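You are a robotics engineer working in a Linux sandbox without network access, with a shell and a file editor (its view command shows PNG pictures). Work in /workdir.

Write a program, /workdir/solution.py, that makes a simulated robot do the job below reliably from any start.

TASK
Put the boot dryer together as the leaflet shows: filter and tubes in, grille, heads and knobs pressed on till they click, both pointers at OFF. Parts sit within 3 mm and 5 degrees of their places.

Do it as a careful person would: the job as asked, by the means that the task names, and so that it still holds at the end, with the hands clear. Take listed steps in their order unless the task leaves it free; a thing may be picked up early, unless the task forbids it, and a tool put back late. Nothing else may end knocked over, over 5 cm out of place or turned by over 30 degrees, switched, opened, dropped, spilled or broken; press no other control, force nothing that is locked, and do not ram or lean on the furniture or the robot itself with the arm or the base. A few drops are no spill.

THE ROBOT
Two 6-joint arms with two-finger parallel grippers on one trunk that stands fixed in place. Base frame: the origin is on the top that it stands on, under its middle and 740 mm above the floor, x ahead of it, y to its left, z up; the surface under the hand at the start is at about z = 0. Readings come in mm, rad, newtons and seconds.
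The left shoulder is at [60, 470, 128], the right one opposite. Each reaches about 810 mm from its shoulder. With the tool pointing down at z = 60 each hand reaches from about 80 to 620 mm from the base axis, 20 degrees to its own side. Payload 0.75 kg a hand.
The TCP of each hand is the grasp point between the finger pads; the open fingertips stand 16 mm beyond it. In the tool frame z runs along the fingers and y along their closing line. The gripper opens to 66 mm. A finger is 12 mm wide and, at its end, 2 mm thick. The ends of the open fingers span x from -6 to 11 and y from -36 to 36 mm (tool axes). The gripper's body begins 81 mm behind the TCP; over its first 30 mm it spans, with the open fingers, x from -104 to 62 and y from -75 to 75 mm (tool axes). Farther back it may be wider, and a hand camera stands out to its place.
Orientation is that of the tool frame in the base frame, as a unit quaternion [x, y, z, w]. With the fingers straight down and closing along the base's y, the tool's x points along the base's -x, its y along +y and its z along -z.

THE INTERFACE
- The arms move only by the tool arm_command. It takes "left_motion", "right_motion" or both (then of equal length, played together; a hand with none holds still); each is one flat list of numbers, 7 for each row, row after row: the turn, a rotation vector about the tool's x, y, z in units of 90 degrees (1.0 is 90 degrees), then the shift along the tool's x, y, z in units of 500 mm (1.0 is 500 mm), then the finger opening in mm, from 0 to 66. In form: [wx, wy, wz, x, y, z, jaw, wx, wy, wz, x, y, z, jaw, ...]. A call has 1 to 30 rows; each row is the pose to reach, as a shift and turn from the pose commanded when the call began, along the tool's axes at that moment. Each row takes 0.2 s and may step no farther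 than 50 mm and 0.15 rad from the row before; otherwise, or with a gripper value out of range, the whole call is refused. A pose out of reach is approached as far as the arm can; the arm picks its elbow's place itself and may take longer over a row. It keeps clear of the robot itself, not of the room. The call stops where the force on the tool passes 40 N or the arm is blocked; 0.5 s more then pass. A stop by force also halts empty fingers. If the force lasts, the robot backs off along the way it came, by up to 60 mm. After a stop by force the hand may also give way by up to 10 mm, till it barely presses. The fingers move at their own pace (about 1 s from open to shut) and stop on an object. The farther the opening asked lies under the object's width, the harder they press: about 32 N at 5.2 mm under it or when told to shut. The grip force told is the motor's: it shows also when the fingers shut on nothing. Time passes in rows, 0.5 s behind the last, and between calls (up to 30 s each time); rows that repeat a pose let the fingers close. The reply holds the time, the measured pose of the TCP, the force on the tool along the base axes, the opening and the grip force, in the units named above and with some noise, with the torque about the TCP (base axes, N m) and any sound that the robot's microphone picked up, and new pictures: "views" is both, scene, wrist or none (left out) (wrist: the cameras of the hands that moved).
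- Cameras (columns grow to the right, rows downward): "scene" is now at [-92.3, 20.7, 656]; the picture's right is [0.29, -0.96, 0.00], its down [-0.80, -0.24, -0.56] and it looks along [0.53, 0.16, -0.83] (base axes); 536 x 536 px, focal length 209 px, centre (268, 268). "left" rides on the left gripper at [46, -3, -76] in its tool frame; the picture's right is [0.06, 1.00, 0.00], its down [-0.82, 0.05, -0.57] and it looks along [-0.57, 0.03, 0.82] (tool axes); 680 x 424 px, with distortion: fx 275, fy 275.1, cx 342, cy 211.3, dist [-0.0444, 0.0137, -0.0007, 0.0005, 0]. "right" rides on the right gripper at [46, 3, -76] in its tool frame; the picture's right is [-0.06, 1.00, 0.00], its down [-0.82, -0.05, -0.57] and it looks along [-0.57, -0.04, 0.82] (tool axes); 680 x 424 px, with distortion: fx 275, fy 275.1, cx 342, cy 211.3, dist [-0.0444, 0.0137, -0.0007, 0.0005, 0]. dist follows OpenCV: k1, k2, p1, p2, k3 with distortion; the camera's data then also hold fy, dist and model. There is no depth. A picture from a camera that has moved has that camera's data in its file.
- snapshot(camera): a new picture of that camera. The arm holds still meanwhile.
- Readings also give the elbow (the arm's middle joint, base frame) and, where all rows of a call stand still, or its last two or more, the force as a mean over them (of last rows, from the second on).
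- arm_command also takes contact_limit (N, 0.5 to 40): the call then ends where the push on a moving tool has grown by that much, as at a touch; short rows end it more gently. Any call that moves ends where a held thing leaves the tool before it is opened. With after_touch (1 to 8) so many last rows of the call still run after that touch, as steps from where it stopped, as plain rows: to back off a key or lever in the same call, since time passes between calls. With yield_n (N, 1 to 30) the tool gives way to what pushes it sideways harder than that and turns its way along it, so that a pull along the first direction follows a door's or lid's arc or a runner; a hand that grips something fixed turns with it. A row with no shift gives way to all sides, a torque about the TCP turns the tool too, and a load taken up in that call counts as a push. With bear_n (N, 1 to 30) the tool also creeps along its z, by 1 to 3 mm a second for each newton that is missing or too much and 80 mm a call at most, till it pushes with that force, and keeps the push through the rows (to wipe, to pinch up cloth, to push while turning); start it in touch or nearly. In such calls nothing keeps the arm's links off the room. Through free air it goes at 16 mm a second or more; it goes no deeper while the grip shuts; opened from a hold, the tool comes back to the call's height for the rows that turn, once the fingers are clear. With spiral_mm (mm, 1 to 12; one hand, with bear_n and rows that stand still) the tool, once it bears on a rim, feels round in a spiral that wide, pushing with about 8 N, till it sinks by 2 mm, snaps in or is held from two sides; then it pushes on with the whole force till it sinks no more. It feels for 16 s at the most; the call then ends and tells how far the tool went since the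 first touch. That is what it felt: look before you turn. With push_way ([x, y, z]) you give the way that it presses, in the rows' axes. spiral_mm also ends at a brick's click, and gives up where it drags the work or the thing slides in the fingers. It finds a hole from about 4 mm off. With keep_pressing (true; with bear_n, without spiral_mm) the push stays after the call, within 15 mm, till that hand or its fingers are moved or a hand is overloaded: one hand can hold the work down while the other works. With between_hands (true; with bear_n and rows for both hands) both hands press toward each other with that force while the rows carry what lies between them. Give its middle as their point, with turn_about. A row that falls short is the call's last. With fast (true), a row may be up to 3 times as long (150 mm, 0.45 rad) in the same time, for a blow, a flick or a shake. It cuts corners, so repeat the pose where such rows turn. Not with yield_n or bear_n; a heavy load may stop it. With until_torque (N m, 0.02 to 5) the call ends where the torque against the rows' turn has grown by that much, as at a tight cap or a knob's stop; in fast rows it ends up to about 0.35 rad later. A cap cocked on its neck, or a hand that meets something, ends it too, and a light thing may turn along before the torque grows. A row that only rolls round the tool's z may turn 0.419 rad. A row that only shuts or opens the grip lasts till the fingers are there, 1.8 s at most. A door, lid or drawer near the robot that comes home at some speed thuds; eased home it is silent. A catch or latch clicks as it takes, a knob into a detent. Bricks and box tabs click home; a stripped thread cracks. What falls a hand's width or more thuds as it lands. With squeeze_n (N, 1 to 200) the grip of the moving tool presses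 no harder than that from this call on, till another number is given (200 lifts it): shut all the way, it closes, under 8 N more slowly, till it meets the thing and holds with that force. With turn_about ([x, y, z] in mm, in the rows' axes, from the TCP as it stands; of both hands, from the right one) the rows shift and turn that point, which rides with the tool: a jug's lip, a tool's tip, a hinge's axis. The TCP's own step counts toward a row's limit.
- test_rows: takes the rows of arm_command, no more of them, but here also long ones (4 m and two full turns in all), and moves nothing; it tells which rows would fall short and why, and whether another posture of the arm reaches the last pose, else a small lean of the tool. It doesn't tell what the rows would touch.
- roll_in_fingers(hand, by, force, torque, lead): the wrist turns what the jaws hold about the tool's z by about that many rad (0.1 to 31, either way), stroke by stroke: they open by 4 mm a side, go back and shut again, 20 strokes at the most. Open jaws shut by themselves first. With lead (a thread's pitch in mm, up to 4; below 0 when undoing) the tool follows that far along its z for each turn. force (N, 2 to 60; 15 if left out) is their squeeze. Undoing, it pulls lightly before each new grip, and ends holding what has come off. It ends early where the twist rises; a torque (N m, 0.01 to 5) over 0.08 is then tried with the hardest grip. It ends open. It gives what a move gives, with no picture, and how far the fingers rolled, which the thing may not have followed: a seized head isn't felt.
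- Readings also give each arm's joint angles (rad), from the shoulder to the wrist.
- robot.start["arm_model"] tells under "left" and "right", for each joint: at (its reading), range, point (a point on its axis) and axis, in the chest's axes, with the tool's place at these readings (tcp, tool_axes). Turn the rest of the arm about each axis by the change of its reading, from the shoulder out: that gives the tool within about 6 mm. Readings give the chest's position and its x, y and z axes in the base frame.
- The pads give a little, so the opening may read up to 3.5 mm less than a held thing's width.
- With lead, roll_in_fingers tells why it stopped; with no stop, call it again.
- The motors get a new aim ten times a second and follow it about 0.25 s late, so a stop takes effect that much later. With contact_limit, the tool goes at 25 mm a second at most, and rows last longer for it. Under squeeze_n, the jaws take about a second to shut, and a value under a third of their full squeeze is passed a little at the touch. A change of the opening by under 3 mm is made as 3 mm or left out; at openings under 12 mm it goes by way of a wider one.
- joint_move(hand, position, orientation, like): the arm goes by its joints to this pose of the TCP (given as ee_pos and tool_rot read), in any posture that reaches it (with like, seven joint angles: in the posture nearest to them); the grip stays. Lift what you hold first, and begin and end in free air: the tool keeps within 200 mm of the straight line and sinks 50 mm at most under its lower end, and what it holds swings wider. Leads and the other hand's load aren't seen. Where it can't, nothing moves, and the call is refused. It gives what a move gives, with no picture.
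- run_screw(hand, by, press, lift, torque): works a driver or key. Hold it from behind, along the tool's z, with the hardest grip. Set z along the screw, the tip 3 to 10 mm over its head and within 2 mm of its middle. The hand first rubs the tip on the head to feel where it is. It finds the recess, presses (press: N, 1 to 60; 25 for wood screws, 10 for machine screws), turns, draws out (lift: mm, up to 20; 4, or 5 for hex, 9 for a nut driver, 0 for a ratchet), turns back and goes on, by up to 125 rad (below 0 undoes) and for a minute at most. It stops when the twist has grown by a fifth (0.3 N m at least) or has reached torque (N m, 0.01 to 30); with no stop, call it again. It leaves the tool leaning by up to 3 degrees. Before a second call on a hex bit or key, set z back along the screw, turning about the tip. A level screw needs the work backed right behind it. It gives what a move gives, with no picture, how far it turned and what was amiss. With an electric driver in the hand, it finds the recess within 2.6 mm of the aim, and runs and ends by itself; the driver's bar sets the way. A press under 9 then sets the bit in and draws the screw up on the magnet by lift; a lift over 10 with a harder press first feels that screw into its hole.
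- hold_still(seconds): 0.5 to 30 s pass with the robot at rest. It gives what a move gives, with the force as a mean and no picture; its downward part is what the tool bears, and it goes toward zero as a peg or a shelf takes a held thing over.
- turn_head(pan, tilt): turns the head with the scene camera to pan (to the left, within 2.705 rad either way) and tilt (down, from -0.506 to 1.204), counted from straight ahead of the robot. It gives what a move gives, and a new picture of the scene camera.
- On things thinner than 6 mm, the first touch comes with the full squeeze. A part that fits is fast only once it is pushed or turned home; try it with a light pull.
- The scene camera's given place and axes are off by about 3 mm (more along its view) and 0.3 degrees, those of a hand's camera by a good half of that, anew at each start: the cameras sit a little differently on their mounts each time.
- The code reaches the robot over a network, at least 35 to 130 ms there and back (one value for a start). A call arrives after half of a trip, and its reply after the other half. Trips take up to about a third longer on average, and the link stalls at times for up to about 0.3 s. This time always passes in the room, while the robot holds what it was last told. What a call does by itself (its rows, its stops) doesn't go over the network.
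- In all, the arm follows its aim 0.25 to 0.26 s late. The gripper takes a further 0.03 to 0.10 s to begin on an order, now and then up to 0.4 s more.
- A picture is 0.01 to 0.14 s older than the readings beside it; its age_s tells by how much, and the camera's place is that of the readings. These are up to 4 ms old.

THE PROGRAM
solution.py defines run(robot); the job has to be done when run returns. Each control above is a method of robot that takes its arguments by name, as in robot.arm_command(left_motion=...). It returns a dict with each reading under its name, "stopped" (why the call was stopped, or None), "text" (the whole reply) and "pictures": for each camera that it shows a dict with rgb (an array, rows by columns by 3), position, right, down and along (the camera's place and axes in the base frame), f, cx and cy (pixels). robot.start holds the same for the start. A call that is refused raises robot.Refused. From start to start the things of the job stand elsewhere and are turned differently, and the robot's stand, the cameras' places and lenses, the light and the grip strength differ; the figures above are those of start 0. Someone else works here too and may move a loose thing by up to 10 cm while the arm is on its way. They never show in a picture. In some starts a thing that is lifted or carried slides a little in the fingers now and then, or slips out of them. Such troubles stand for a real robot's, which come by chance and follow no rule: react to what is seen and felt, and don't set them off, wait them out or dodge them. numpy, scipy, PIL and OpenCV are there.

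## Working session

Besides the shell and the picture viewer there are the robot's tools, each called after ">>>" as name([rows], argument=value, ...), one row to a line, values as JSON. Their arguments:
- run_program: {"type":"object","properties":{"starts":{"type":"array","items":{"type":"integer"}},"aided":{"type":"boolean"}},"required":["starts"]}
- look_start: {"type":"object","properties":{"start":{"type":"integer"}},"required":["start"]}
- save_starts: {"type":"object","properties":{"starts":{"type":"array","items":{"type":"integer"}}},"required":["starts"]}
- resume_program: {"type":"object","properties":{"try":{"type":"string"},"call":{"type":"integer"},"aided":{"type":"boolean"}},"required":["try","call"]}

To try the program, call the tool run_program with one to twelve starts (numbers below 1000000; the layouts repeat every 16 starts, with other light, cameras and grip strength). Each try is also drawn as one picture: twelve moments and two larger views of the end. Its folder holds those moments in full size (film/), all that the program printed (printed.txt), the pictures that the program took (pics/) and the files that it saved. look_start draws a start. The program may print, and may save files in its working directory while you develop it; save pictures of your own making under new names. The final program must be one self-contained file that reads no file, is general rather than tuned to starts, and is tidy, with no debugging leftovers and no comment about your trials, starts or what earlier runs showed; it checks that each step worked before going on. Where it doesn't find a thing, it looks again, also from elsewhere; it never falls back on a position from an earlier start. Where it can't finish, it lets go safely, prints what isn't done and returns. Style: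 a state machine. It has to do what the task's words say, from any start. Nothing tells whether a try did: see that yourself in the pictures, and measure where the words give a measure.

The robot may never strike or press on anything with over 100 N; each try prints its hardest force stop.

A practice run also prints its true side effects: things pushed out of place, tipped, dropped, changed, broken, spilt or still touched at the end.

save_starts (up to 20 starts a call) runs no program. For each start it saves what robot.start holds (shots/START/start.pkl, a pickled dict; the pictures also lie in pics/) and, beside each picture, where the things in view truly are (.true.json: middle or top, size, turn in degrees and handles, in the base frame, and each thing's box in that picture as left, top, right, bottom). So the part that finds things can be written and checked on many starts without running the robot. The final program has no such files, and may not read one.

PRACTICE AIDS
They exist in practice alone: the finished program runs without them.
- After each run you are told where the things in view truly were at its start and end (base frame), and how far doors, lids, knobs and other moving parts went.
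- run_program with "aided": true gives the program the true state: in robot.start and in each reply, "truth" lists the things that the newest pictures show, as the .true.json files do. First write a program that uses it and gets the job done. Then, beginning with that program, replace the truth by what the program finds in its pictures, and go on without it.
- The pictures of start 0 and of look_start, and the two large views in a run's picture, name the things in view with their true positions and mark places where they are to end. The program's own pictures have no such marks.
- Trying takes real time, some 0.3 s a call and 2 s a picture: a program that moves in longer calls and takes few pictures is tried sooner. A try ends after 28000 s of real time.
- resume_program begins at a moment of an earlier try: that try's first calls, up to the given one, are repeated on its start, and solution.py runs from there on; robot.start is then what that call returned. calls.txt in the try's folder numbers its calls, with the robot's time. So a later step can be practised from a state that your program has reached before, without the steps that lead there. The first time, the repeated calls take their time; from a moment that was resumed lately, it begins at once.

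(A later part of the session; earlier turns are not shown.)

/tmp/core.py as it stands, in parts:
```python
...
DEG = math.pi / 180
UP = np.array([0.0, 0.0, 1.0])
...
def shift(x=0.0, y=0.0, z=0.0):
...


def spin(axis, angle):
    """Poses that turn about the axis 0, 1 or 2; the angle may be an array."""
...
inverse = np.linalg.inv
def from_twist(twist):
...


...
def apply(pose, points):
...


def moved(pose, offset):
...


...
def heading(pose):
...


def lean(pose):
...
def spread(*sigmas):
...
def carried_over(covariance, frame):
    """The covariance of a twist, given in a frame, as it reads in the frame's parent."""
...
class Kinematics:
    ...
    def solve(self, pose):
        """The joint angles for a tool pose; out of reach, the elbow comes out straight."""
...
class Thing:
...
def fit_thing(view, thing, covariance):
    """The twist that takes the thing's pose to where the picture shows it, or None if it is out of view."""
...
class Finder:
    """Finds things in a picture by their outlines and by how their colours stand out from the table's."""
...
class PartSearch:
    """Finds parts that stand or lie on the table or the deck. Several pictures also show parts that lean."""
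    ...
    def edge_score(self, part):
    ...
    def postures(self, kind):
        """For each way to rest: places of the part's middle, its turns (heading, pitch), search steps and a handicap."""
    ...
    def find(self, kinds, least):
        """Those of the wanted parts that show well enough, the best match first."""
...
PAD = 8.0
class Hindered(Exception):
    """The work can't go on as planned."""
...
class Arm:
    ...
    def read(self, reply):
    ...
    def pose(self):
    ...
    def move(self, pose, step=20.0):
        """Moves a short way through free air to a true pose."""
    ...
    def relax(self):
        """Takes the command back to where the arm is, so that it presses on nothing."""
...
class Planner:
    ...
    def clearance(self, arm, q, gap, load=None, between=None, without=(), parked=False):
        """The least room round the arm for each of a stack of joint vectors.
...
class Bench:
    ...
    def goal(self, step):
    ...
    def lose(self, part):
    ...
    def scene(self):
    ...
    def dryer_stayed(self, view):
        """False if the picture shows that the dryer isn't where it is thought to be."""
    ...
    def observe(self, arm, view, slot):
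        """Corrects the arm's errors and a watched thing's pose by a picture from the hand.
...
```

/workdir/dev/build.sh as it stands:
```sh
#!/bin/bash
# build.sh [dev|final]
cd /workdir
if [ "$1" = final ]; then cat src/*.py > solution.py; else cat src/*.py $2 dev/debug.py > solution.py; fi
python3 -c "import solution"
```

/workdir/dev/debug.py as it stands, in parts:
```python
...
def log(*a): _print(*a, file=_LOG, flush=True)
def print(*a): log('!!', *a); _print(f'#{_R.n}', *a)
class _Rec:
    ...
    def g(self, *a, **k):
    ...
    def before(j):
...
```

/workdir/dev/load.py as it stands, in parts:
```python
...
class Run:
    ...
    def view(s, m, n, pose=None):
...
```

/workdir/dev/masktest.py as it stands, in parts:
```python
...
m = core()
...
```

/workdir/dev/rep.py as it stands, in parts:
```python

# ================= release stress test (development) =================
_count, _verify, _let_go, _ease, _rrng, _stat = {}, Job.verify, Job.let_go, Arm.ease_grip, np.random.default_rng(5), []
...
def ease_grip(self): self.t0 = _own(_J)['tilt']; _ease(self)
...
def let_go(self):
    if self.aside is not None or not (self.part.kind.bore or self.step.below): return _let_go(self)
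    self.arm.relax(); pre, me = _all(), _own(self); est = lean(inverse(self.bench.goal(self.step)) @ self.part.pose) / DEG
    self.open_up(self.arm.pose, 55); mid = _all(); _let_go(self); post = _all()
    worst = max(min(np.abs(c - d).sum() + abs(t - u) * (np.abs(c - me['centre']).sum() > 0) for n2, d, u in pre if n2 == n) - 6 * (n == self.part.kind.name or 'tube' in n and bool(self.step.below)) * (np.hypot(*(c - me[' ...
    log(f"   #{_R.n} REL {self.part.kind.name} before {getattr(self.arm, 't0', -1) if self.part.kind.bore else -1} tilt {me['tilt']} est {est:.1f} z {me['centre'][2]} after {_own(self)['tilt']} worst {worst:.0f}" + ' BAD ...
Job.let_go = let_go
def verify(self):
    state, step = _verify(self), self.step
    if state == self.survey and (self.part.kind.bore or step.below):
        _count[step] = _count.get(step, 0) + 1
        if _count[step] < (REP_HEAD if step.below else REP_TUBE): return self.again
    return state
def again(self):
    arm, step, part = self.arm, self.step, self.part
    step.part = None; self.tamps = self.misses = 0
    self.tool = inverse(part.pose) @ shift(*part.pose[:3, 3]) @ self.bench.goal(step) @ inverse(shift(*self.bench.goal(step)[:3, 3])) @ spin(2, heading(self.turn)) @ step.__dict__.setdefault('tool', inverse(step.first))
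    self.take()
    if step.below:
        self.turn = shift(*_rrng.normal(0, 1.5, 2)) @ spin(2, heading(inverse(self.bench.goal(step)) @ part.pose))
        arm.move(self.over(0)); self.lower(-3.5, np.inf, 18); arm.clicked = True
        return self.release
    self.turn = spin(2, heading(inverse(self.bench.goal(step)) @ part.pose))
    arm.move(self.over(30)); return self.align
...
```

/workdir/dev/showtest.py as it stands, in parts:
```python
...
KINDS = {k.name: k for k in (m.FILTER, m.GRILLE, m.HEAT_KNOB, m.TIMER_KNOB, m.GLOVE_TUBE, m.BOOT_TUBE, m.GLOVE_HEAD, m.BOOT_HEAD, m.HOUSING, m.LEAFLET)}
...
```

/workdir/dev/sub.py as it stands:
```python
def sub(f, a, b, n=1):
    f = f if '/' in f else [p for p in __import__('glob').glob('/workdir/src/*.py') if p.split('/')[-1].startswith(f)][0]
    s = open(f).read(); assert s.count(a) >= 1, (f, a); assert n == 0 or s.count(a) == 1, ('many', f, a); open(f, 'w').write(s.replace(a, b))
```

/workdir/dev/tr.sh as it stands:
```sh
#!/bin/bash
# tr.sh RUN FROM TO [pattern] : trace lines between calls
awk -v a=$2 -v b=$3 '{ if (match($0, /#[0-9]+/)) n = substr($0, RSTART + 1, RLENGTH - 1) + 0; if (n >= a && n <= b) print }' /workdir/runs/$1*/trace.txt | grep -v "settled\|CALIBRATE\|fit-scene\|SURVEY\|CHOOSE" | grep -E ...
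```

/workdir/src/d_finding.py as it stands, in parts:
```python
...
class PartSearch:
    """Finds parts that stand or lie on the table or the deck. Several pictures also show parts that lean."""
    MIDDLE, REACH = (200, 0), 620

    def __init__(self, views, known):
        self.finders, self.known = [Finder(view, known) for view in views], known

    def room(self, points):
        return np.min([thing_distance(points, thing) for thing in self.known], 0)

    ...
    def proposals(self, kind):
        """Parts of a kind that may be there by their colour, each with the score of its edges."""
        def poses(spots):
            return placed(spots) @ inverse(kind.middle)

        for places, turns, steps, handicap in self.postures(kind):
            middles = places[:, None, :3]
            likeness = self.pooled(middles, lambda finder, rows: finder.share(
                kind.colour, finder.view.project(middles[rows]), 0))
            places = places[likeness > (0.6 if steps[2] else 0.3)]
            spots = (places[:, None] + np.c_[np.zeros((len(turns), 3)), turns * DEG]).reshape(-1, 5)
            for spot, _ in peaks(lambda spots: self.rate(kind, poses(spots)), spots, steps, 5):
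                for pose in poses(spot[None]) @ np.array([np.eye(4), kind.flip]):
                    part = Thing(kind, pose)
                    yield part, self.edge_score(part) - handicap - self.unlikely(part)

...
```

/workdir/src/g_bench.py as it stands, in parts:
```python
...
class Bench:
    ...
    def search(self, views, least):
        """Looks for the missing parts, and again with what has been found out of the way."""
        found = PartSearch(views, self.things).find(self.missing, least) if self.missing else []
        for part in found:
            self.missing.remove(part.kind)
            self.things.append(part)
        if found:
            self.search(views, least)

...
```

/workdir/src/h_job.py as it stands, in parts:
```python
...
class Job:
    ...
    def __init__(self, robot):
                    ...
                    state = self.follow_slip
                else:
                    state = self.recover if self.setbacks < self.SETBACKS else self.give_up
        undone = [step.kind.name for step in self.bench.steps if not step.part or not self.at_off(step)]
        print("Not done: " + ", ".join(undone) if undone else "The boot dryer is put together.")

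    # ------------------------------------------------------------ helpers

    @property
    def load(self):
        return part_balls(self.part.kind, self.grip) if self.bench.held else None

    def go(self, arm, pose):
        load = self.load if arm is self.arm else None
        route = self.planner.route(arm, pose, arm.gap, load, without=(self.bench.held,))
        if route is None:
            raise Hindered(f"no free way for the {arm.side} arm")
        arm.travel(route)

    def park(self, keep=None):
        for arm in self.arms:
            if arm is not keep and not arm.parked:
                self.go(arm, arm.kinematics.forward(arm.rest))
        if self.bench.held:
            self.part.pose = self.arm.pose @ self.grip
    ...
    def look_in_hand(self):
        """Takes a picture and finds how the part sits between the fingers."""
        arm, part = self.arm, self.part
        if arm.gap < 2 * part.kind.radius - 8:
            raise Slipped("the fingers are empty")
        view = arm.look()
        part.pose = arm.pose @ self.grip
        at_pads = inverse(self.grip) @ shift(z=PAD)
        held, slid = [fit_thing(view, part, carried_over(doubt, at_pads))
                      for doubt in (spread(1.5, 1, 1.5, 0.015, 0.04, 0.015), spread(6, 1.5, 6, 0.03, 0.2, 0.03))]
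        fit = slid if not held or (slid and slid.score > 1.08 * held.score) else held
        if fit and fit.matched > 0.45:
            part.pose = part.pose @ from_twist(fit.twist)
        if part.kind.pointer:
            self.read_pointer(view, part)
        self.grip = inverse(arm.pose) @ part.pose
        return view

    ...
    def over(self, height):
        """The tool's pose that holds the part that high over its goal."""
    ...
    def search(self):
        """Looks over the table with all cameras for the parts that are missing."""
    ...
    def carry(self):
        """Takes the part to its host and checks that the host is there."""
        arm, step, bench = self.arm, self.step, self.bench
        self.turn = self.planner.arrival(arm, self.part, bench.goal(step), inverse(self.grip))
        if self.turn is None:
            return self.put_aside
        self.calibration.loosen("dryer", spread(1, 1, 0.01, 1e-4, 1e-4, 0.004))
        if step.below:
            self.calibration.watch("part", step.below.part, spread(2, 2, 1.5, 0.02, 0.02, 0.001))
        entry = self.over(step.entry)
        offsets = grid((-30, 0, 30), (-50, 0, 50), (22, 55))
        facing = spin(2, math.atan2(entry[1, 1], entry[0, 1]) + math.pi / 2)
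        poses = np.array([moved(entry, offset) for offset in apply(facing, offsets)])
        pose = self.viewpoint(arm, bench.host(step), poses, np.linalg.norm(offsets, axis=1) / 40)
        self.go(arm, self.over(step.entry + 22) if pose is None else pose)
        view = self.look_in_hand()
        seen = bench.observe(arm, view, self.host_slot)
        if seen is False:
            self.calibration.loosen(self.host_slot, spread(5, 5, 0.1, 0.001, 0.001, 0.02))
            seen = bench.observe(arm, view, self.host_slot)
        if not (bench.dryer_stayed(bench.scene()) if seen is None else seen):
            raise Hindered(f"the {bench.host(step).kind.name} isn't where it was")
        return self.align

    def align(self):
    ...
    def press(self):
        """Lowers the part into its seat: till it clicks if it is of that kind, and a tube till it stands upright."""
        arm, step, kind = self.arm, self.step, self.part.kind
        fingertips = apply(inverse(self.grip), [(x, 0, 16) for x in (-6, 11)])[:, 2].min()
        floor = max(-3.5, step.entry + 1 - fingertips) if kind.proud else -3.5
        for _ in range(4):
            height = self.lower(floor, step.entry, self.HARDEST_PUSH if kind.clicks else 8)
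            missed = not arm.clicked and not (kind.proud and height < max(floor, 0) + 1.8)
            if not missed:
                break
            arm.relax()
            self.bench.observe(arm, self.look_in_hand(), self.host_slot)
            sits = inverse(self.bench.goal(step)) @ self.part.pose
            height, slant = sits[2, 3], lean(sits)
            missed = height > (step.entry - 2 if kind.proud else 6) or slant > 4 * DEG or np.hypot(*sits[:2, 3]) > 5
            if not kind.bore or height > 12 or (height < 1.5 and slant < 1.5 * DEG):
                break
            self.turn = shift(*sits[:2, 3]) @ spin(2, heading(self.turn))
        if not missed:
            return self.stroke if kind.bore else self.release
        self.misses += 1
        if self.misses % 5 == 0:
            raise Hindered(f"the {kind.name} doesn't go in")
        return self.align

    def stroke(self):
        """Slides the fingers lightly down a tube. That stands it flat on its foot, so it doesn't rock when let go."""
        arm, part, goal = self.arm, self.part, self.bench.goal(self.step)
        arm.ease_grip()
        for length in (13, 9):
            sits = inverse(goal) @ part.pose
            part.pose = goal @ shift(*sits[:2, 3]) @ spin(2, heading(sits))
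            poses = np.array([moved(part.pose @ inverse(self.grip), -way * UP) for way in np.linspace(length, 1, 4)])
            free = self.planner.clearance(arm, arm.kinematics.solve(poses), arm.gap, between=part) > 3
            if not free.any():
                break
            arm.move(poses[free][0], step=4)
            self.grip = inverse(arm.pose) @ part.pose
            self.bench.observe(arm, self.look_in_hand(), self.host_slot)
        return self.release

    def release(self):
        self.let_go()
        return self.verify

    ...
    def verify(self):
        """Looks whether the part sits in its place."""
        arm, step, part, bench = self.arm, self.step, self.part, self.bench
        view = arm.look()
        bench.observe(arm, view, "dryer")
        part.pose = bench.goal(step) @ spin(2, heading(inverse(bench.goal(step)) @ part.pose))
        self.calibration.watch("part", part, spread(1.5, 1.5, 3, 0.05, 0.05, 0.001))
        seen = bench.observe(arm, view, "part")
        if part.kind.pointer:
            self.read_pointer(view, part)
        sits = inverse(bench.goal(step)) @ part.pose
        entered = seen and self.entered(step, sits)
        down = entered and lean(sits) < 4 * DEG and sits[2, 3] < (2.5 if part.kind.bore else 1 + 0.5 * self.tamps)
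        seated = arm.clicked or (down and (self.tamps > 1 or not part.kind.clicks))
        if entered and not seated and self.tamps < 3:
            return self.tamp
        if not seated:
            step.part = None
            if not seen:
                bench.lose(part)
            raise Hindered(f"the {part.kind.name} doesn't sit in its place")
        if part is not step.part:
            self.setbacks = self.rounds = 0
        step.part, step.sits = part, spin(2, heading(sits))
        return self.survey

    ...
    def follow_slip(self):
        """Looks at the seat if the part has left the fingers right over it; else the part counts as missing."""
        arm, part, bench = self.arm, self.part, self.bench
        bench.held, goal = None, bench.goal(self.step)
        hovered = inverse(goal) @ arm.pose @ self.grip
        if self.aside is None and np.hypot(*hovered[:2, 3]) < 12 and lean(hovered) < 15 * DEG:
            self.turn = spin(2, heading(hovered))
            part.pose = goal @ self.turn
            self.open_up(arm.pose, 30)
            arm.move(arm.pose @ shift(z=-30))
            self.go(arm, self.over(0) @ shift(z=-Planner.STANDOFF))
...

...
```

```bash
cd /workdir; cat > dev/slidetest.py <<'E'
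import sys, re; sys.path.insert(0,'/workdir/dev')
from showtest import *
from multiprocessing import Pool
def one(name):
    R = Run(name); out = []; tot = 0
    F = [f for f in R.fits if f[1] not in ('dryer base', 'leaflet')]
    for a, b in zip(F, F[1:]):
        if a[0] == b[0] and a[1] == b[1] and np.allclose(a[2], b[2]) and np.trace(b[3]) > 60 and a[6] and b[6]:
            tot += 1; fit = b[6] if b[6]['score'] > 1.08 * a[6]['score'] else a[6]
            if fit['matched'] >= 0.7: continue
            kind = KINDS[a[1]]; v = R.view(m, a[0], a[4]); v.blockers = []
            T = [np.array(o['centre']) for o in R.log[a[0]][2].get('truth', []) if o['name'] == a[1]]
            if not T: continue
            err = lambda P: min((c - m.apply(P, (0, 0, kind.height / 2)) for c in T), key=np.linalg.norm).round()
            best = (fit['score'], fit['matched'], a[2] @ m.from_twist(fit['twist']), 0); first = best
            for dz in (-24, -12, 12):
                P = m.moved(a[2], dz * m.UP); g = m.fit_thing(v, m.Thing(kind, P), b[3])
                if g and g.score > 1.08 * best[0]: best = (g.score, g.matched, P @ m.from_twist(g.twist), dz)
            if best[3] or abs(err(best[2])[2]) > 5: out.append(f'{name} {a[0]} {a[1]} s {first[0]:.2f} m {first[1]:.2f} {err(first[2])} -> {best[3]} s {best[0]:.2f} m {best[1]:.2f} {err(best[2])}')
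    return out + [f'{name} total {tot}']
if __name__ == '__main__':
    with Pool(2) as p:
        for o in p.imap(one, [os.path.basename(d) for a in sys.argv[1:] for d in sorted(glob.glob(f'/workdir/runs/{a}*'))]): print('\n'.join(o))
E
python3 dev/slidetest.py 018 019 026_start40 015
```

```text
018_start32 total 39
018_start33 total 36
018_start34 total 41
018_start35 total 20
018_start36 total 60
018_start37 total 65
018_start38 total 39
018_start39 total 36
019_start40 total 44
019_start41 total 49
019_start42 143 filter grille s 0.24 m 0.58 [-15.  13.  16.] -> 0 s 0.24 m 0.58 [-15.  13.  16.]
019_start42 146 filter grille s 0.31 m 0.61 [-12.   9.  21.] -> 0 s 0.31 m 0.61 [-12.   9.  21.]
019_start42 166 filter grille s 0.20 m 0.56 [-15.  11.  19.] -> -24 s 0.29 m 0.84 [-16.  13.  37.]
019_start42 total 56
019_start43 total 45
019_start44 total 42
019_start45 total 54
019_start46 total 32
019_start47 total 40
026_start40 621 glove head s 0.19 m 0.49 [ -1.   3. -22.] -> -24 s 0.46 m 0.89 [-1.  2.  1.]
026_start40 624 glove head s 0.30 m 0.63 [ -1.   1. -23.] -> -24 s 0.45 m 0.93 [-1.  2. -1.]
026_start40 633 glove head s 0.23 m 0.51 [  0.   2. -23.] -> -24 s 0.43 m 0.89 [-1.  2.  0.]
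026_start40 642 glove head s 0.23 m 0.58 [  1.   3. -21.] -> -24 s 0.43 m 0.88 [-0.  2. -0.]
026_start40 651 glove head s 0.24 m 0.64 [-1.  1.  1.] -> -24 s 0.42 m 0.88 [-1.  1.  1.]
026_start40 762 glove tube s 0.12 m 0.31 [ 2. 19. 11.] -> -12 s 0.13 m 0.31 [ 2.  8. 24.]
026_start40 768 glove tube s 0.11 m 0.28 [ 4. 15. 13.] -> 0 s 0.11 m 0.28 [ 4. 15. 13.]
026_start40 774 glove tube s 0.12 m 0.27 [ 4. 13. 15.] -> -12 s 0.14 m 0.32 [ 2.  6. 24.]
026_start40 780 glove tube s 0.11 m 0.25 [ 4. 15. 14.] -> -12 s 0.12 m 0.29 [ 2.  8. 23.]
026_start40 786 glove tube s 0.12 m 0.29 [ 4. 13. 15.] -> -12 s 0.14 m 0.31 [ 2.  9. 22.]
026_start40 792 glove tube s 0.13 m 0.29 [ 4. 13. 14.] -> 0 s 0.13 m 0.29 [ 4. 13. 14.]
026_start40 total 63
015_start27 451 timer knob s 0.23 m 0.46 [-1.  3.  8.] -> 0 s 0.23 m 0.46 [-1.  3.  8.]
015_start27 total 33
015_start28 total 58
015_start29 total 64
015_start30 total 27
```

```bash
cd /workdir; python3 - <<'E'
import glob, re
n = bad = 0
for f in sorted(glob.glob('/workdir/runs/01[4-9]*/trace.txt') + glob.glob('/workdir/runs/026*/trace.txt')):
    L = open(f).read().split('\n')
    for i, l in enumerate(L):
        if 'RESULT' in l:
            n += 1; m = re.search(r'm=(\S+) n=(\d+)', L[i - 1])
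            if not m or float(m.group(1)) < 0.6 or int(m.group(2)) < 45: print(f.split('/')[-2], L[i - 1][:50], l[10:150])
print(n)
E
cat > /tmp/e.py <<'E'
import sys; sys.path.insert(0, '/workdir/dev')
from sub import sub
sub('h', '''        part.pose = arm.pose @ self.grip
        at_pads = inverse(self.grip) @ shift(z=PAD)
        held, slid = [fit_thing(view, part, carried_over(doubt, at_pads))
                      for doubt in (spread(1.5, 1, 1.5, 0.015, 0.04, 0.015), spread(6, 1.5, 6, 0.03, 0.2, 0.03))]
        fit = slid if not held or (slid and slid.score > 1.08 * held.score) else held
        if fit and fit.matched > 0.45:
            part.pose = part.pose @ from_twist(fit.twist)
''', '''        part.pose = gripped = arm.pose @ self.grip
        firm, slid = [carried_over(doubt, inverse(self.grip) @ shift(z=PAD))
                      for doubt in (spread(1.5, 1, 1.5, 0.015, 0.04, 0.015), spread(6, 1.5, 6, 0.03, 0.2, 0.03))]
        score = matched = 0.0
        for rise, doubt in ((0, firm), (0, slid), (-12, slid), (-24, slid), (12, slid)):
            trial = Thing(part.kind, moved(gripped, rise * UP))
            fit = None if rise and matched > 0.7 else fit_thing(view, trial, doubt)
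            if fit and fit.matched > 0.45 and fit.score > 1.08 * score:
                part.pose, score, matched = trial.pose @ from_twist(fit.twist), fit.score, fit.matched
''')
sub('h', '''    @property
    def deliver(self):
        return self.carry if self.aside is None else self.put_aside
''', '''    @property
    def fingertips(self):
        """How high the fingertips are above the held part's bottom."""
        return apply(inverse(self.grip), [(x, 0, 16) for x in (-6, 11)])[:, 2].min()

    @property
    def deliver(self):
        return self.carry if self.aside is None and self.bench.host(self.step) else self.put_aside
''')
sub('h', '''        fingertips = apply(inverse(self.grip), [(x, 0, 16) for x in (-6, 11)])[:, 2].min()
        floor = max(-3.5, step.entry + 1 - fingertips)''', '''        floor = max(-3.5, step.entry + 1 - self.fingertips)''')
sub('h', '''        view = self.look_in_hand()
        seen = bench.observe(arm, view, self.host_slot)
        if seen is False:''', '''        view = self.look_in_hand()
        if self.fingertips > max(self.part.kind.grips) + 12:
            return self.put_aside
        seen = bench.observe(arm, view, self.host_slot)
        if seen is False:''')
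sub('h', '''        if not (bench.dryer_stayed(bench.scene()) if seen is None else seen):
            raise Hindered(f"the {bench.host(step).kind.name} isn't where it was")
        return self.align
''', '''        if not seen and not bench.dryer_stayed(bench.scene()):
            raise Hindered("the dryer has been moved")
        if seen is False:
            host = bench.host(step)
            if step.below:
                bench.lose(host)
            raise Hindered(f"the {host.kind.name} isn't where it was")
        return self.align
''')
sub('h', '''            if not kind.bore or height > 12 or (height < 1.5 and slant < 1.5 * DEG):
                break
            self.turn = shift(*sits[:2, 3]) @ spin(2, heading(self.turn))
        if not missed:
            return self.stroke if kind.bore else self.release
''', '''            if not kind.bore or height > 12:
                break
            self.turn = shift(*sits[:2, 3]) @ spin(2, heading(self.turn))
            if height < 1.5 and slant < 1.5 * DEG:
                break
        if not missed:
            return self.stroke if kind.bore or step.below else self.release
''')
s = open('/workdir/src/h_job.py').read()
a, b = s.index('    def stroke(self):'), s.index('    def release(self):')
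s = s[:a] + '''    def stroke(self):
        """Slides the fingers lightly down a tube or its head. That stands the tube flat, so it won't rock when let go."""
        arm, part = self.arm, self.part
        arm.relax()
        arm.ease_grip()
        height = arm.pose[2, 3] - self.over(0)[2, 3]
        poses = np.array([self.over(height - way) for way in np.linspace(2, min(22, part.kind.grips[0]), 5)])
        part.pose = self.bench.goal(self.step) @ self.turn
        free = self.planner.clearance(arm, arm.kinematics.solve(poses), arm.gap, between=part) > 3
        if free[0]:
            arm.move(poses[0])
            arm.move(poses[free][-1], step=4)
            self.grip = inverse(arm.pose) @ part.pose
        return self.release

''' + s[b:]
open('/workdir/src/h_job.py', 'w').write(s)
sub('h', '''        seated = arm.clicked or (down and''', '''        seated = (arm.clicked and seen is not False) or (down and''')
sub('h', '''        bench.held, goal = None, bench.goal(self.step)
        hovered = inverse(goal) @ arm.pose @ self.grip
        if self.aside is None and np.hypot(*hovered[:2, 3]) < 12 and lean(hovered) < 15 * DEG:
            self.turn = spin(2, heading(hovered))
            part.pose = goal @ self.turn
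''', '''        bench.held = None
        hovered = inverse(bench.goal(self.step)) @ arm.pose @ self.grip if self.deliver == self.carry else None
        if hovered is not None and np.hypot(*hovered[:2, 3]) < 12 and lean(hovered) < 15 * DEG:
            self.turn = spin(2, heading(hovered))
            part.pose = bench.goal(self.step) @ self.turn
''')
sub('g', '''        found = PartSearch(views, self.things).find(self.missing, least) if self.missing else []
''', '''        seats = [(step.kind, self.goal(step)) for step in self.steps if self.host(step) and not step.part]
        found = PartSearch(views, self.things, seats).find(self.missing, least) if self.missing else []
''')
sub('d', '''    """Finds parts that stand or lie on the table or the deck. Several pictures also show parts that lean."""''', '''    """Finds parts in their seats, and standing or lying on the table or the deck; in several pictures also leaning."""''')
sub('d', '''    def __init__(self, views, known):
        self.finders, self.known = [Finder(view, known) for view in views], known
''', '''    def __init__(self, views, known, seats):
        self.finders, self.known, self.seats = [Finder(view, known) for view in views], known, seats
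''')
sub('d', '''        for places, turns, steps, handicap in self.postures(kind):
''', '''        for part in [Thing(*seat) for seat in self.seats if seat[0] is kind]:
            yield part, self.edge_score(part) - 0.05
        for places, turns, steps, handicap in self.postures(kind):
''')
E
python3 /tmp/e.py; grep -n "PartSearch(" dev/*.py | head
```

```text
015_start28    #431 fit filter grille: m=0.33 n=92 s=0.13 d=[0 filter grille@[369.4 105.1  79.5] lean 0 yaw -68.7 rel [0. 0. 0.] survey turn 27.3  truth [384.0, 126.0, 92.0] yaw 141.0 tilt 29
015_start28    #561 fit heat knob: m=0.24 n=152 s=0.11 d=[-2.3 heat knob@[367.5 200.   76.3] lean 0 yaw 15.2 rel [ 0. -0.  0.] survey turn 113.5  truth [363.0, 223.0, 78.0] yaw -101.0 tilt 0
015_start28    #594 fit heat knob: m=0.28 n=176 s=0.12 d=[-1.  heat knob@[363.  231.2  76.2] lean 0 yaw 144.6 rel [0. 0. 0.] survey turn -114.4  truth [362.0, 265.0, 77.0] yaw -142.0 tilt 0
015_start30    #282 fit heat knob: m=0.19 n=144 s=0.09 d=[-2.6 heat knob@[359.1 184.6  76.2] lean 0 yaw -92.0 rel [0. 0. 0.] survey turn -0.8  truth [342.0, 202.0, 77.0] yaw -91.0 tilt 0
019_start46    #392 fit boot tube: m=0.59 n=347 s=0.30 d=[ 0.1 boot tube@[446.7  58.  147. ] lean 1 yaw -18.7 rel [-0.9  0.4 -1.5] survey turn 72.7  truth [446.0, 53.0, 149.0] yaw -5.0 tilt 0
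026_start40    #711 fit glove head: m=0.29 n=136 s=0.11 d=[0.5 glove head@[393.2 -24.7 184.5] lean 0 yaw -22.7 rel [0. 0. 0.] again turn 59.8  truth [410.0, 9.0, 192.0] yaw 151.0 tilt 18
699
```

```bash
cd /workdir; python3 - <<'E'
s = open('dev/rep.py').read()
head = s[:s.index('def verify(self):')].replace('release stress test', 'release log').replace("if self.part.kind.bore else -1", "")
open('dev/rel.py', 'w').write(head)
s = s.replace("inverse(part.pose) @ shift(*part.pose[:3, 3]) @ self.bench.goal(step) @ inverse(shift(*self.bench.goal(step)[:3, 3])) @ spin(2, heading(self.turn)) @ step.__dict__.setdefault('tool', inverse(step.first))", "inverse(part.pose) @ self.bench.goal(step) @ spin(2, heading(self.turn)) @ inverse(step.first)")
open('dev/rep.py', 'w').write(s)
E
dev/build.sh dev dev/rel.py
```

```text
(no output)
```

>>> run_program(starts=[48,49,50,51,52,53,54,55], aided=true)

```text
start 48: the program ran to its end; ended at 936 s after 642 calls; force stops 0; side effects: none; picture: runs/027_start48/film.png
truly, at the start (base frame, mm): dryer base middle [438.0, 13.0, 44.0], turned -92.0 degrees; air filter middle [209.0, 228.0, 11.0], turned 125.0 degrees; boot tube middle [352.0, 393.0, 83.0], turned 51.0 degrees; boot tube middle [412.0, 269.0, 83.0], turned 98.0 degrees; glove tube middle [326.0, 319.0, 55.0], turned -92.0 degrees; glove tube middle [293.0, 238.0, 55.0], turned -90.0 degrees; filter grille middle [257.0, -7.0, 14.0], turned -120.0 degrees; heat knob middle [304.0, -85.0, 11.0], turned 12.0 degrees; timer knob middle [272.0, -186.0, 11.0], turned -135.0 degrees; boot head middle [211.0, 138.0, 25.0], turned -123.0 degrees; boot head middle [271.0, 396.0, 25.0], turned 120.0 degrees; glove head middle [86.0, -184.0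, 23.0], turned 52.0 degrees; glove head middle [125.0, -52.0, 23.0], turned 101.0 degrees; leaflet middle [655.0, 50.0, 133.0], turned -92.0 degrees
truly, at the end (base frame, mm): dryer base middle [438.0, 13.0, 44.0], turned -92.0 degrees; boot tube middle [485.0, 71.0, 149.0], turned 14.0 degrees; boot tube middle [480.0, -49.0, 149.0], turned -166.0 degrees; glove tube middle [438.0, -111.0, 121.0], turned 156.0 degrees; glove tube middle [448.0, 136.0, 121.0], turned -47.0 degrees; filter grille middle [402.0, 14.0, 80.0], turned -108.0 degrees; heat knob middle [395.0, 83.0, 77.0], turned -93.0 degrees; timer knob middle [389.0, -53.0, 77.0], turned -92.0 degrees; boot head middle [486.0, 70.0, 241.0], turned 31.0 degrees; boot head middle [480.0, -49.0, 240.0], turned 15.0 degrees; glove head middle [438.0, -111.0, 183.0], turned 4.0 degrees; glove head middle [448.0, 136.0, 183.0], turned 143.0 degrees
#642 The boot dryer is put together.
calls 642 cpu 74

start 49: the program ran to its end; ended at 975 s after 656 calls; force stops 0; side effects: none; picture: runs/027_start49/film.png
truly, at the start (base frame, mm): dryer base middle [260.0, 55.0, 44.0], turned -135.0 degrees; air filter middle [266.0, 369.0, 11.0], turned -117.0 degrees; boot tube middle [366.0, 536.0, 83.0], turned 61.0 degrees; boot tube middle [461.0, 244.0, 83.0], turned 43.0 degrees; glove tube middle [417.0, 341.0, 55.0], turned 66.0 degrees; glove tube middle [365.0, 308.0, 55.0], turned -159.0 degrees; filter grille middle [114.0, 152.0, 14.0], turned -44.0 degrees; heat knob middle [-31.0, 212.0, 11.0], turned -61.0 degrees; timer knob middle [-78.0, 147.0, 11.0], turned -2.0 degrees; boot head middle [185.0, 308.0, 25.0], turned -52.0 degrees; boot head middle [246.0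, 496.0, 25.0], turned -4.0 degrees; glove head middle [-59.0, -147.0, 23.0], turned 107.0 degrees; glove head middle [51.0, 252.0, 23.0], turned 26.0 degrees; leaflet middle [531.0, -461.0, 133.0], turned 45.0 degrees
truly, at the end (base frame, mm): dryer base middle [260.0, 55.0, 44.0], turned -135.0 degrees; air filter middle [235.0, 81.0, 77.0], turned -72.0 degrees; boot tube middle [335.0, 66.0, 149.0], turned -14.0 degrees; boot tube middle [250.0, -19.0, 149.0], turned 4.0 degrees; glove tube middle [352.0, 140.0, 121.0], turned 27.0 degrees; glove tube middle [176.0, -36.0, 121.0], turned 125.0 degrees; filter grille middle [235.0, 81.0, 80.0], turned -23.0 degrees; heat knob middle [276.0, 136.0, 77.0], turned -137.0 degrees; timer knob middle [180.0, 40.0, 77.0], turned -135.0 degrees; boot head middle [335.0, 66.0, 240.0], turned -177.0 degrees; boot head middle [250.0, -19.0, 240.0], turned 159.0 degrees; glove head middle [176.0, -36.0, 183.0], turned 37.0 degrees; glove head middle [352.0, 140.0, 183.0], turned -172.0 degrees; leaflet middle [531.0, -461.0, 133.0], turned 45.0 degrees
#158 take: the timer knob isn't where it was
#650 stroke: the part slipped out of the fingers
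#656 The boot dryer is put together.
calls 656 cpu 78

start 50: the program ran to its end; ended at 823 s after 578 calls; force stops 0; side effects: none; picture: runs/027_start50/film.png
truly, at the start (base frame, mm): dryer base middle [441.0, 57.0, 44.0], turned -86.0 degrees; air filter middle [182.0, 279.0, 11.0], turned 13.0 degrees; boot tube middle [374.0, 430.0, 83.0], turned -67.0 degrees; boot tube middle [498.0, 292.0, 83.0], turned -99.0 degrees; glove tube middle [363.0, 337.0, 55.0], turned -31.0 degrees; glove tube middle [412.0, 275.0, 55.0], turned -64.0 degrees; filter grille middle [123.0, 61.0, 14.0], turned 107.0 degrees; heat knob middle [287.0, -127.0, 11.0], turned 146.0 degrees; timer knob middle [143.0, -41.0, 11.0], turned 176.0 degrees; boot head middle [287.0, 102.0, 25.0], turned -26.0 degrees; boot head middle [249.0, 402.0, 25.0], turned 57.0 degrees; glove head middle [261.0, -199.0, 23.0], turned 70.0 degrees; glove head middle [246.0, 25.0, 23.0], turned 88.0 degrees; leaflet middle [670.0, 43.0, 133.0], turned -89.0 degrees
truly, at the end (base frame, mm): dryer base middle [441.0, 57.0, 44.0], turned -86.0 degrees; boot tube middle [490.0, 0.0, 149.0], turned 19.0 degrees; boot tube middle [481.0, 120.0, 149.0], turned -120.0 degrees; glove tube middle [454.0, -66.0, 121.0], turned -144.0 degrees; glove tube middle [437.0, 181.0, 121.0], turned -74.0 degrees; filter grille middle [405.0, 55.0, 80.0], turned 141.0 degrees; heat knob middle [390.0, 122.0, 77.0], turned -86.0 degrees; timer knob middle [400.0, -14.0, 77.0], turned -86.0 degrees; boot head middle [481.0, 120.0, 240.0], turned -115.0 degrees; boot head middle [490.0, 0.0, 240.0], turned -26.0 degrees; glove head middle [454.0, -66.0, 184.0], turned -163.0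 degrees; glove head middle [437.0, 181.0, 183.0], turned 131.0 degrees
#527 stroke: the part slipped out of the fingers
#578 The boot dryer is put together.
calls 578 cpu 69

start 51: the program ran to its end; ended at 764 s after 538 calls; force stops 0; side effects: none; picture: runs/027_start51/film.png
truly, at the start (base frame, mm): dryer base middle [409.0, 42.0, 44.0], turned -90.0 degrees; air filter middle [273.0, 184.0, 11.0], turned 108.0 degrees; boot tube middle [197.0, 471.0, 83.0], turned -168.0 degrees; boot tube middle [403.0, 245.0, 83.0], turned -102.0 degrees; glove tube middle [293.0, 434.0, 55.0], turned 82.0 degrees; glove tube middle [366.0, 322.0, 55.0], turned -41.0 degrees; filter grille middle [257.0, 58.0, 14.0], turned 30.0 degrees; heat knob middle [254.0, -43.0, 11.0], turned -75.0 degrees; timer knob middle [202.0, -159.0, 11.0], turned -122.0 degrees; boot head middle [155.0, 211.0, 25.0], turned -72.0 degrees; boot head middle [254.0, 303.0, 25.0], turned -47.0 degrees; glove head middle [172.0, -240.0, 23.0], turned -52.0 degrees; glove head middle [160.0, 13.0, 23.0], turned -77.0 degrees; leaflet middle [641.0, 123.0, 133.0], turned -96.0 degrees
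truly, at the end (base frame, mm): dryer base middle [409.0, 42.0, 44.0], turned -90.0 degrees; boot tube middle [454.0, -17.0, 149.0], turned 54.0 degrees; boot tube middle [453.0, 103.0, 149.0], turned -107.0 degrees; glove tube middle [415.0, -82.0, 121.0], turned -84.0 degrees; glove tube middle [413.0, 166.0, 121.0], turned -90.0 degrees; filter grille middle [373.0, 42.0, 80.0], turned 25.0 degrees; heat knob middle [362.0, 110.0, 77.0], turned -90.0 degrees; timer knob middle [363.0, -26.0, 77.0], turned -90.0 degrees; boot head middle [454.0, 102.0, 240.0], turned -162.0 degrees; boot head middle [454.0, -18.0, 241.0], turned -97.0 degrees; glove head middle [415.0, -82.0, 183.0], turned 54.0 degrees; glove head middle [413.0, 166.0, 183.0], turned -48.0 degrees
#538 The boot dryer is put together.
calls 538 cpu 67

start 52: the program ran to its end; ended at 945 s after 629 calls; force stops 0; side effects: none; picture: runs/027_start52/film.png
truly, at the start (base frame, mm): dryer base middle [432.0, 11.0, 44.0], turned -84.0 degrees; air filter middle [133.0, 246.0, 11.0], turned 25.0 degrees; boot tube middle [294.0, 461.0, 83.0], turned 109.0 degrees; boot tube middle [522.0, 313.0, 83.0], turned 80.0 degrees; glove tube middle [364.0, 336.0, 55.0], turned 16.0 degrees; glove tube middle [287.0, 258.0, 55.0], turned -5.0 degrees; filter grille middle [180.0, 57.0, 14.0], turned -147.0 degrees; heat knob middle [230.0, -156.0, 11.0], turned -29.0 degrees; timer knob middle [230.0, -260.0, 11.0], turned 176.0 degrees; boot head middle [279.0, 168.0, 25.0], turned -91.0 degrees; boot head middle [217.0, 318.0, 25.0], turned 156.0 degrees; glove head middle [49.0, -157.0, 23.0], turned -119.0 degrees; glove head middle [227.0, -31.0, 23.0], turned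 169.0 degrees; leaflet middle [658.0, -47.0, 133.0], turned -89.0 degrees
truly, at the end (base frame, mm): dryer base middle [432.0, 11.0, 44.0], turned -84.0 degrees; boot tube middle [482.0, -45.0, 149.0], turned -175.0 degrees; boot tube middle [470.0, 75.0, 149.0], turned 49.0 degrees; glove tube middle [449.0, -112.0, 121.0], turned 99.0 degrees; glove tube middle [425.0, 134.0, 121.0], turned 6.0 degrees; filter grille middle [396.0, 7.0, 80.0], turned -159.0 degrees; heat knob middle [379.0, 74.0, 77.0], turned -86.0 degrees; timer knob middle [393.0, -62.0, 77.0], turned -84.0 degrees; boot head middle [483.0, -44.0, 241.0], turned -93.0 degrees; boot head middle [471.0, 75.0, 240.0], turned 52.0 degrees; glove head middle [449.0, -112.0, 183.0], turned 73.0 degrees; glove head middle [425.0, 134.0, 183.0], turned -155.0 degrees
#629 The boot dryer is put together.
calls 629 cpu 80

start 53: the program ran to its end; ended at 880 s after 625 calls; force stops 0; side effects: none; picture: runs/027_start53/film.png
truly, at the start (base frame, mm): dryer base middle [407.0, 2.0, 44.0], turned 92.0 degrees; air filter middle [194.0, 235.0, 11.0], turned -54.0 degrees; boot tube middle [217.0, 364.0, 83.0], turned 97.0 degrees; boot tube middle [406.0, 273.0, 83.0], turned 121.0 degrees; glove tube middle [259.0, 282.0, 55.0], turned 87.0 degrees; glove tube middle [223.0, 150.0, 55.0], turned 145.0 degrees; filter grille middle [241.0, 43.0, 14.0], turned 14.0 degrees; heat knob middle [167.0, -105.0, 11.0], turned -76.0 degrees; timer knob middle [234.0, -127.0, 11.0], turned -162.0 degrees; boot head middle [144.0, -26.0, 25.0], turned -56.0 degrees; boot head middle [101.0, 256.0, 25.0], turned -42.0 degrees; glove head middle [116.0, -216.0, 23.0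], turned 177.0 degrees; glove head middle [235.0, -66.0, 23.0], turned 10.0 degrees; leaflet middle [622.0, -57.0, 133.0], turned -88.0 degrees
truly, at the end (base frame, mm): dryer base middle [407.0, 2.0, 44.0], turned 92.0 degrees; boot tube middle [361.0, 60.0, 149.0], turned 72.0 degrees; boot tube middle [365.0, -59.0, 149.0], turned 81.0 degrees; glove tube middle [407.0, -122.0, 121.0], turned -28.0 degrees; glove tube middle [398.0, 126.0, 121.0], turned 165.0 degrees; filter grille middle [443.0, 3.0, 80.0], turned 5.0 degrees; heat knob middle [456.0, -64.0, 77.0], turned 91.0 degrees; timer knob middle [451.0, 72.0, 77.0], turned 93.0 degrees; boot head middle [361.0, 60.0, 240.0], turned -21.0 degrees; boot head middle [365.0, -59.0, 240.0], turned -70.0 degrees; glove head middle [407.0, -122.0, 183.0], turned -179.0 degrees; glove head middle [399.0, 125.0, 184.0], turned 1.0 degrees
#625 The boot dryer is put together.
calls 625 cpu 70

start 54: the program ran to its end; ended at 923 s after 608 calls; force stops 0; side effects: none; picture: runs/027_start54/film.png
truly, at the start (base frame, mm): dryer base middle [431.0, 46.0, 44.0], turned -90.0 degrees; air filter middle [236.0, 188.0, 11.0], turned -54.0 degrees; boot tube middle [315.0, 479.0, 83.0], turned -80.0 degrees; boot tube middle [380.0, 303.0, 83.0], turned -79.0 degrees; glove tube middle [268.0, 329.0, 55.0], turned 137.0 degrees; glove tube middle [166.0, 188.0, 55.0], turned 46.0 degrees; filter grille middle [254.0, 37.0, 14.0], turned -111.0 degrees; heat knob middle [121.0, 26.0, 11.0], turned 163.0 degrees; timer knob middle [163.0, -108.0, 11.0], turned 40.0 degrees; boot head middle [129.0, 108.0, 25.0], turned -120.0 degrees; boot head middle [157.0, 315.0, 25.0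], turned -49.0 degrees; glove head middle [262.0, -178.0, 23.0], turned -118.0 degrees; glove head middle [276.0, -93.0, 23.0], turned -62.0 degrees; leaflet middle [641.0, 70.0, 133.0], turned -89.0 degrees
truly, at the end (base frame, mm): dryer base middle [431.0, 46.0, 44.0], turned -90.0 degrees; boot tube middle [476.0, 105.0, 149.0], turned -122.0 degrees; boot tube middle [475.0, -14.0, 149.0], turned 19.0 degrees; glove tube middle [435.0, -78.0, 121.0], turned 24.0 degrees; glove tube middle [436.0, 170.0, 121.0], turned 84.0 degrees; filter grille middle [395.0, 46.0, 80.0], turned -106.0 degrees; heat knob middle [385.0, 114.0, 77.0], turned -90.0 degrees; timer knob middle [384.0, -22.0, 77.0], turned -91.0 degrees; boot head middle [476.0, 105.0, 241.0], turned 36.0 degrees; boot head middle [475.0, -14.0, 240.0], turned 82.0 degrees; glove head middle [435.0, -78.0, 183.0], turned -173.0 degrees; glove head middle [436.0, 170.0, 183.0], turned -55.0 degrees
#608 The boot dryer is put together.
calls 608 cpu 70

start 55: the program ran to its end; ended at 796 s after 589 calls; force stops 0; side effects: none; picture: runs/027_start55/film.png
truly, at the start (base frame, mm): dryer base middle [253.0, 66.0, 44.0], turned -128.0 degrees; air filter middle [294.0, 334.0, 11.0], turned 39.0 degrees; boot tube middle [543.0, 462.0, 83.0], turned 177.0 degrees; boot tube middle [422.0, 223.0, 83.0], turned -154.0 degrees; glove tube middle [357.0, 264.0, 55.0], turned 74.0 degrees; glove tube middle [363.0, 371.0, 55.0], turned 85.0 degrees; filter grille middle [130.0, 242.0, 14.0], turned -138.0 degrees; heat knob middle [32.0, 93.0, 11.0], turned -176.0 degrees; timer knob middle [-25.0, 202.0, 11.0], turned 143.0 degrees; boot head middle [189.0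, 297.0, 25.0], turned -124.0 degrees; boot head middle [350.0, 492.0, 25.0], turned -144.0 degrees; glove head middle [-95.0, 146.0, 23.0], turned -128.0 degrees; glove head middle [52.0, 182.0, 23.0], turned -133.0 degrees; leaflet middle [531.0, -461.0, 133.0], turned 45.0 degrees
truly, at the end (base frame, mm): dryer base middle [253.0, 67.0, 44.0], turned -128.0 degrees; air filter middle [224.0, 89.0, 77.0], turned -30.0 degrees; boot tube middle [325.0, 87.0, 149.0], turned 121.0 degrees; boot tube middle [252.0, -8.0, 149.0], turned -170.0 degrees; glove tube middle [332.0, 162.0, 121.0], turned 62.0 degrees; glove tube middle [181.0, -35.0, 121.0], turned 48.0 degrees; filter grille middle [224.0, 88.0, 80.0], turned -53.0 degrees; heat knob middle [258.0, 148.0, 77.0], turned -126.0 degrees; timer knob middle [175.0, 41.0, 77.0], turned -128.0 degrees; boot head middle [252.0, -8.0, 240.0], turned -13.0 degrees; boot head middle [326.0, 86.0, 241.0], turned 161.0 degrees; glove head middle [332.0, 162.0, 184.0], turned -67.0 degrees; glove head middle [181.0, -35.0, 184.0], turned -139.0 degrees; leaflet middle [531.0, -461.0, 133.0], turned 45.0 degrees
#589 The boot dryer is put together.
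calls 589 cpu 63
```

```bash
cd /workdir; grep -h " REL " runs/027*/trace.txt | awk '{print $3,$4,"before",$6,"tilt",$8,"after",$14,$17}' | sort | uniq -c; W=170 dev/tr.sh 027_start49 640 660 | grep -v "dryer base"; W=170 dev/tr.sh 027_start50 520 533 | grep -v "dryer base"; W=170 dev/tr.sh 027_start49 150 175 | grep -v "dryer base\|push"
```

```text
      2 boot head before 0 tilt 0 after 0 
      1 boot head before 0 tilt 3 after 3 
      2 boot head before 1 tilt 0 after 0 
      5 boot head before 1 tilt 1 after 1 
      2 boot head before 1 tilt 2 after 2 
      1 boot head before 2 tilt 0 after 0 
      1 boot head before 2 tilt 3 after 3 
      9 boot tube before 0 tilt 0 after 0 
      5 boot tube before 1 tilt 0 after 0 
      1 boot tube before 1 tilt 1 after 0 
      1 boot tube before 2 tilt 1 after 0 
      2 glove head before 0 tilt 0 after 0 
      1 glove head before 0 tilt 1 after 0 
      6 glove head before 1 tilt 0 after 0 
      1 glove head before 1 tilt 1 after 1 
      2 glove head before 2 tilt 0 after 0 
      1 glove head before 2 tilt 1 after 2 
      1 glove head before 2 tilt 3 after 3 
      2 glove head before 3 tilt 0 after 0 
      5 glove tube before 0 tilt 0 after 0 
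      1 glove tube before 0 tilt 1 after 0 
      6 glove tube before 1 tilt 0 after 0 
      2 glove tube before 1 tilt 1 after 0 
      2 glove tube before 2 tilt 0 after 0 
 #640 push 13 h=6.3 off [1.4 2.6] F [ 1.7 -3.2 8.7] gap 52.5
 #641 push 11 h=5.8 off [1.5 2.1] F [ 1.6 -4.3 9.8] gap 52.5
 #642 push 15 h=5.3 off [1.2 2.1] F [ 1.3 -5.1 12.8] gap 52.5
 #643 push 18 h=4.8 off [1.2 2.3] F [ 1.3 -5.9 16. ] gap 52.5
 #644 push 22 h=4.5 off [1. 2.8] F [-0.4 -0.7 14.6] gap 52.5
 #645 push 25 h=4.0 off [0.8 3. ] F [ 2.1 -5.4 20.5] gap 52.5
 #646 t=958.8 arm_command {} | heard: snap
 #646 push 29 h=0.8 off [0.1 3.6] F [ 0.1 -0.1 17.2] gap 52.5
#646 STROKE
 #650 t=964.5 arm_command {} | stopped in row 4 (left hand): the held thing left the tool; the commanded pose is now the measured one
!! stroke: the part slipped out of the fingers
#650 FOLLOW_SLIP
#653 VERIFY
 #654 fit boot head: m=0.99 n=140 s=0.58 d=[-0.4 0.3 -1.2] [-1.3 -0.7 0. ]
 RESULT boot head@[251.2 -14.9 238.8] lean 2 yaw 164.5 rel [ 0.4 -0.1 -1.1] survey turn -155.9 truth [250.0, -19.0, 240.0] yaw 159.0 tilt 1
!! The boot dryer is put together.
 #520 push 15 h=5.1 off [-3.3 2. ] F [ 0.4 -0.4 10. ] gap 52.2
 #521 push 18 h=4.7 off [-3.8 2.5] F [-1. 0.2 12.4] gap 52.2
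 #522 push 22 h=4.2 off [-3.7 2.5] F [ 3.4 -2.4 17.6] gap 52.2
 #523 t=744.7 arm_command {} | heard: snap
 #523 push 25 h=0.9 off [-4.1 2.9] F [ 4.4 -4. 21.5] gap 52.2
#523 STROKE
 #527 t=750.6 arm_command {} | stopped in row 6 (left hand): the held thing left the tool; the commanded pose is now the measured one
!! stroke: the part slipped out of the fingers
#527 FOLLOW_SLIP
#530 VERIFY
 #531 fit boot head: m=0.91 n=141 s=0.49 d=[ 0.5 -0.1 -0.2] [-1.2 0.7 -0. ]
 RESULT boot head@[487.5 124.2 240. ] lean 1 yaw -86.2 rel [ 0.1 -0.4 -0.2] survey turn -71.9 truth [481.0, 120.0, 240.0] yaw -115.0 tilt 1
#533 APPROACH left boot head@[252. 407.6 25. ] lean 0 yaw 0.0 tilt 57 aside=False
 #151 fit timer knob: m=0.66 n=175 s=0.34 d=[ 3.5 2. -1.7] [ 0.1 0. -0. ]
#152 APPROACH left timer knob@[-73. 155.2 9.7] lean 0 yaw -1.9 tilt 10 aside=False
 #155 fit timer knob: m=0.71 n=175 s=0.40 d=[-0. -0.4 -1.6] [-0. 0.1 0. ]
#156 TAKE
 #158 fit timer knob: m=0.00 n=174 s=0.00 d=[0. 0. 0.] [0. 0. 0.]
!! take: the timer knob isn't where it was
#158 RECOVER
 lost timer knob@[-72.7 154.9 9.1] lean 0 yaw -3.0
#164 SEARCH
```

```bash
cd /workdir; cat > dev/endcheck.py <<'E'
import sys; sys.path.insert(0,'/workdir/dev')
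from load import *
# endcheck.py RUNPREFIX : last true tilt / offsets of aided runs
for d in sorted(glob.glob(f'/workdir/runs/{sys.argv[1]}*')):
    R = Run(os.path.basename(d)); T = R.log[-1][2].get('truth', [])
    print(os.path.basename(d), ' '.join(f"{o['name'][0]}{o['name'].split()[-1][0]}:{o['centre'][2]:.0f}/{o['tilt']}" for o in T if o['name'] != 'leaflet'))
E
python3 dev/endcheck.py 027
```

```text
027_start48 db:44/0 af:77/0 bt:149/0 bt:149/0 gt:121/0 gt:121/0 fg:80/0 hk:77/0 tk:77/0 bh:241/2 bh:240/1 gh:183/0 gh:183/0
027_start49 db:44/0 af:77/0 bt:149/0 bt:149/0 gt:121/0 gt:121/0 fg:80/0 hk:77/0 tk:77/0 bh:240/0 bh:240/1 gh:183/0 gh:183/0
027_start50 db:44/0 af:77/0 bt:149/0 bt:149/0 gt:121/0 gt:121/0 fg:80/0 hk:77/0 tk:77/0 bh:240/1 bh:240/0 gh:184/1 gh:183/0
027_start51 db:44/0 af:77/0 bt:149/0 bt:149/0 gt:121/0 gt:121/0 fg:80/0 hk:77/0 tk:77/0 bh:240/1 bh:241/1 gh:183/0 gh:183/0
027_start52 db:44/0 bt:149/0 bt:149/0 gt:121/0 gt:121/0 fg:80/0 hk:77/0 tk:77/0 bh:241/2 bh:240/1 gh:183/0 gh:183/0
027_start53 db:44/0 af:78/0 bt:149/0 bt:149/0 gt:121/0 gt:121/0 fg:80/0 hk:77/0 tk:77/0 bh:240/0 bh:240/0 gh:183/0 gh:184/2
027_start54 db:44/0 af:77/0 bt:149/0 bt:149/0 gt:121/0 gt:121/0 fg:80/0 hk:77/0 tk:77/0 bh:241/2 bh:240/0 gh:183/0 gh:183/0
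027_start55 db:44/0 af:77/0 bt:149/0 bt:149/0 gt:121/0 gt:121/0 fg:80/0 hk:77/0 tk:77/0 bh:240/1 bh:241/2 gh:184/1 gh:184/1
```

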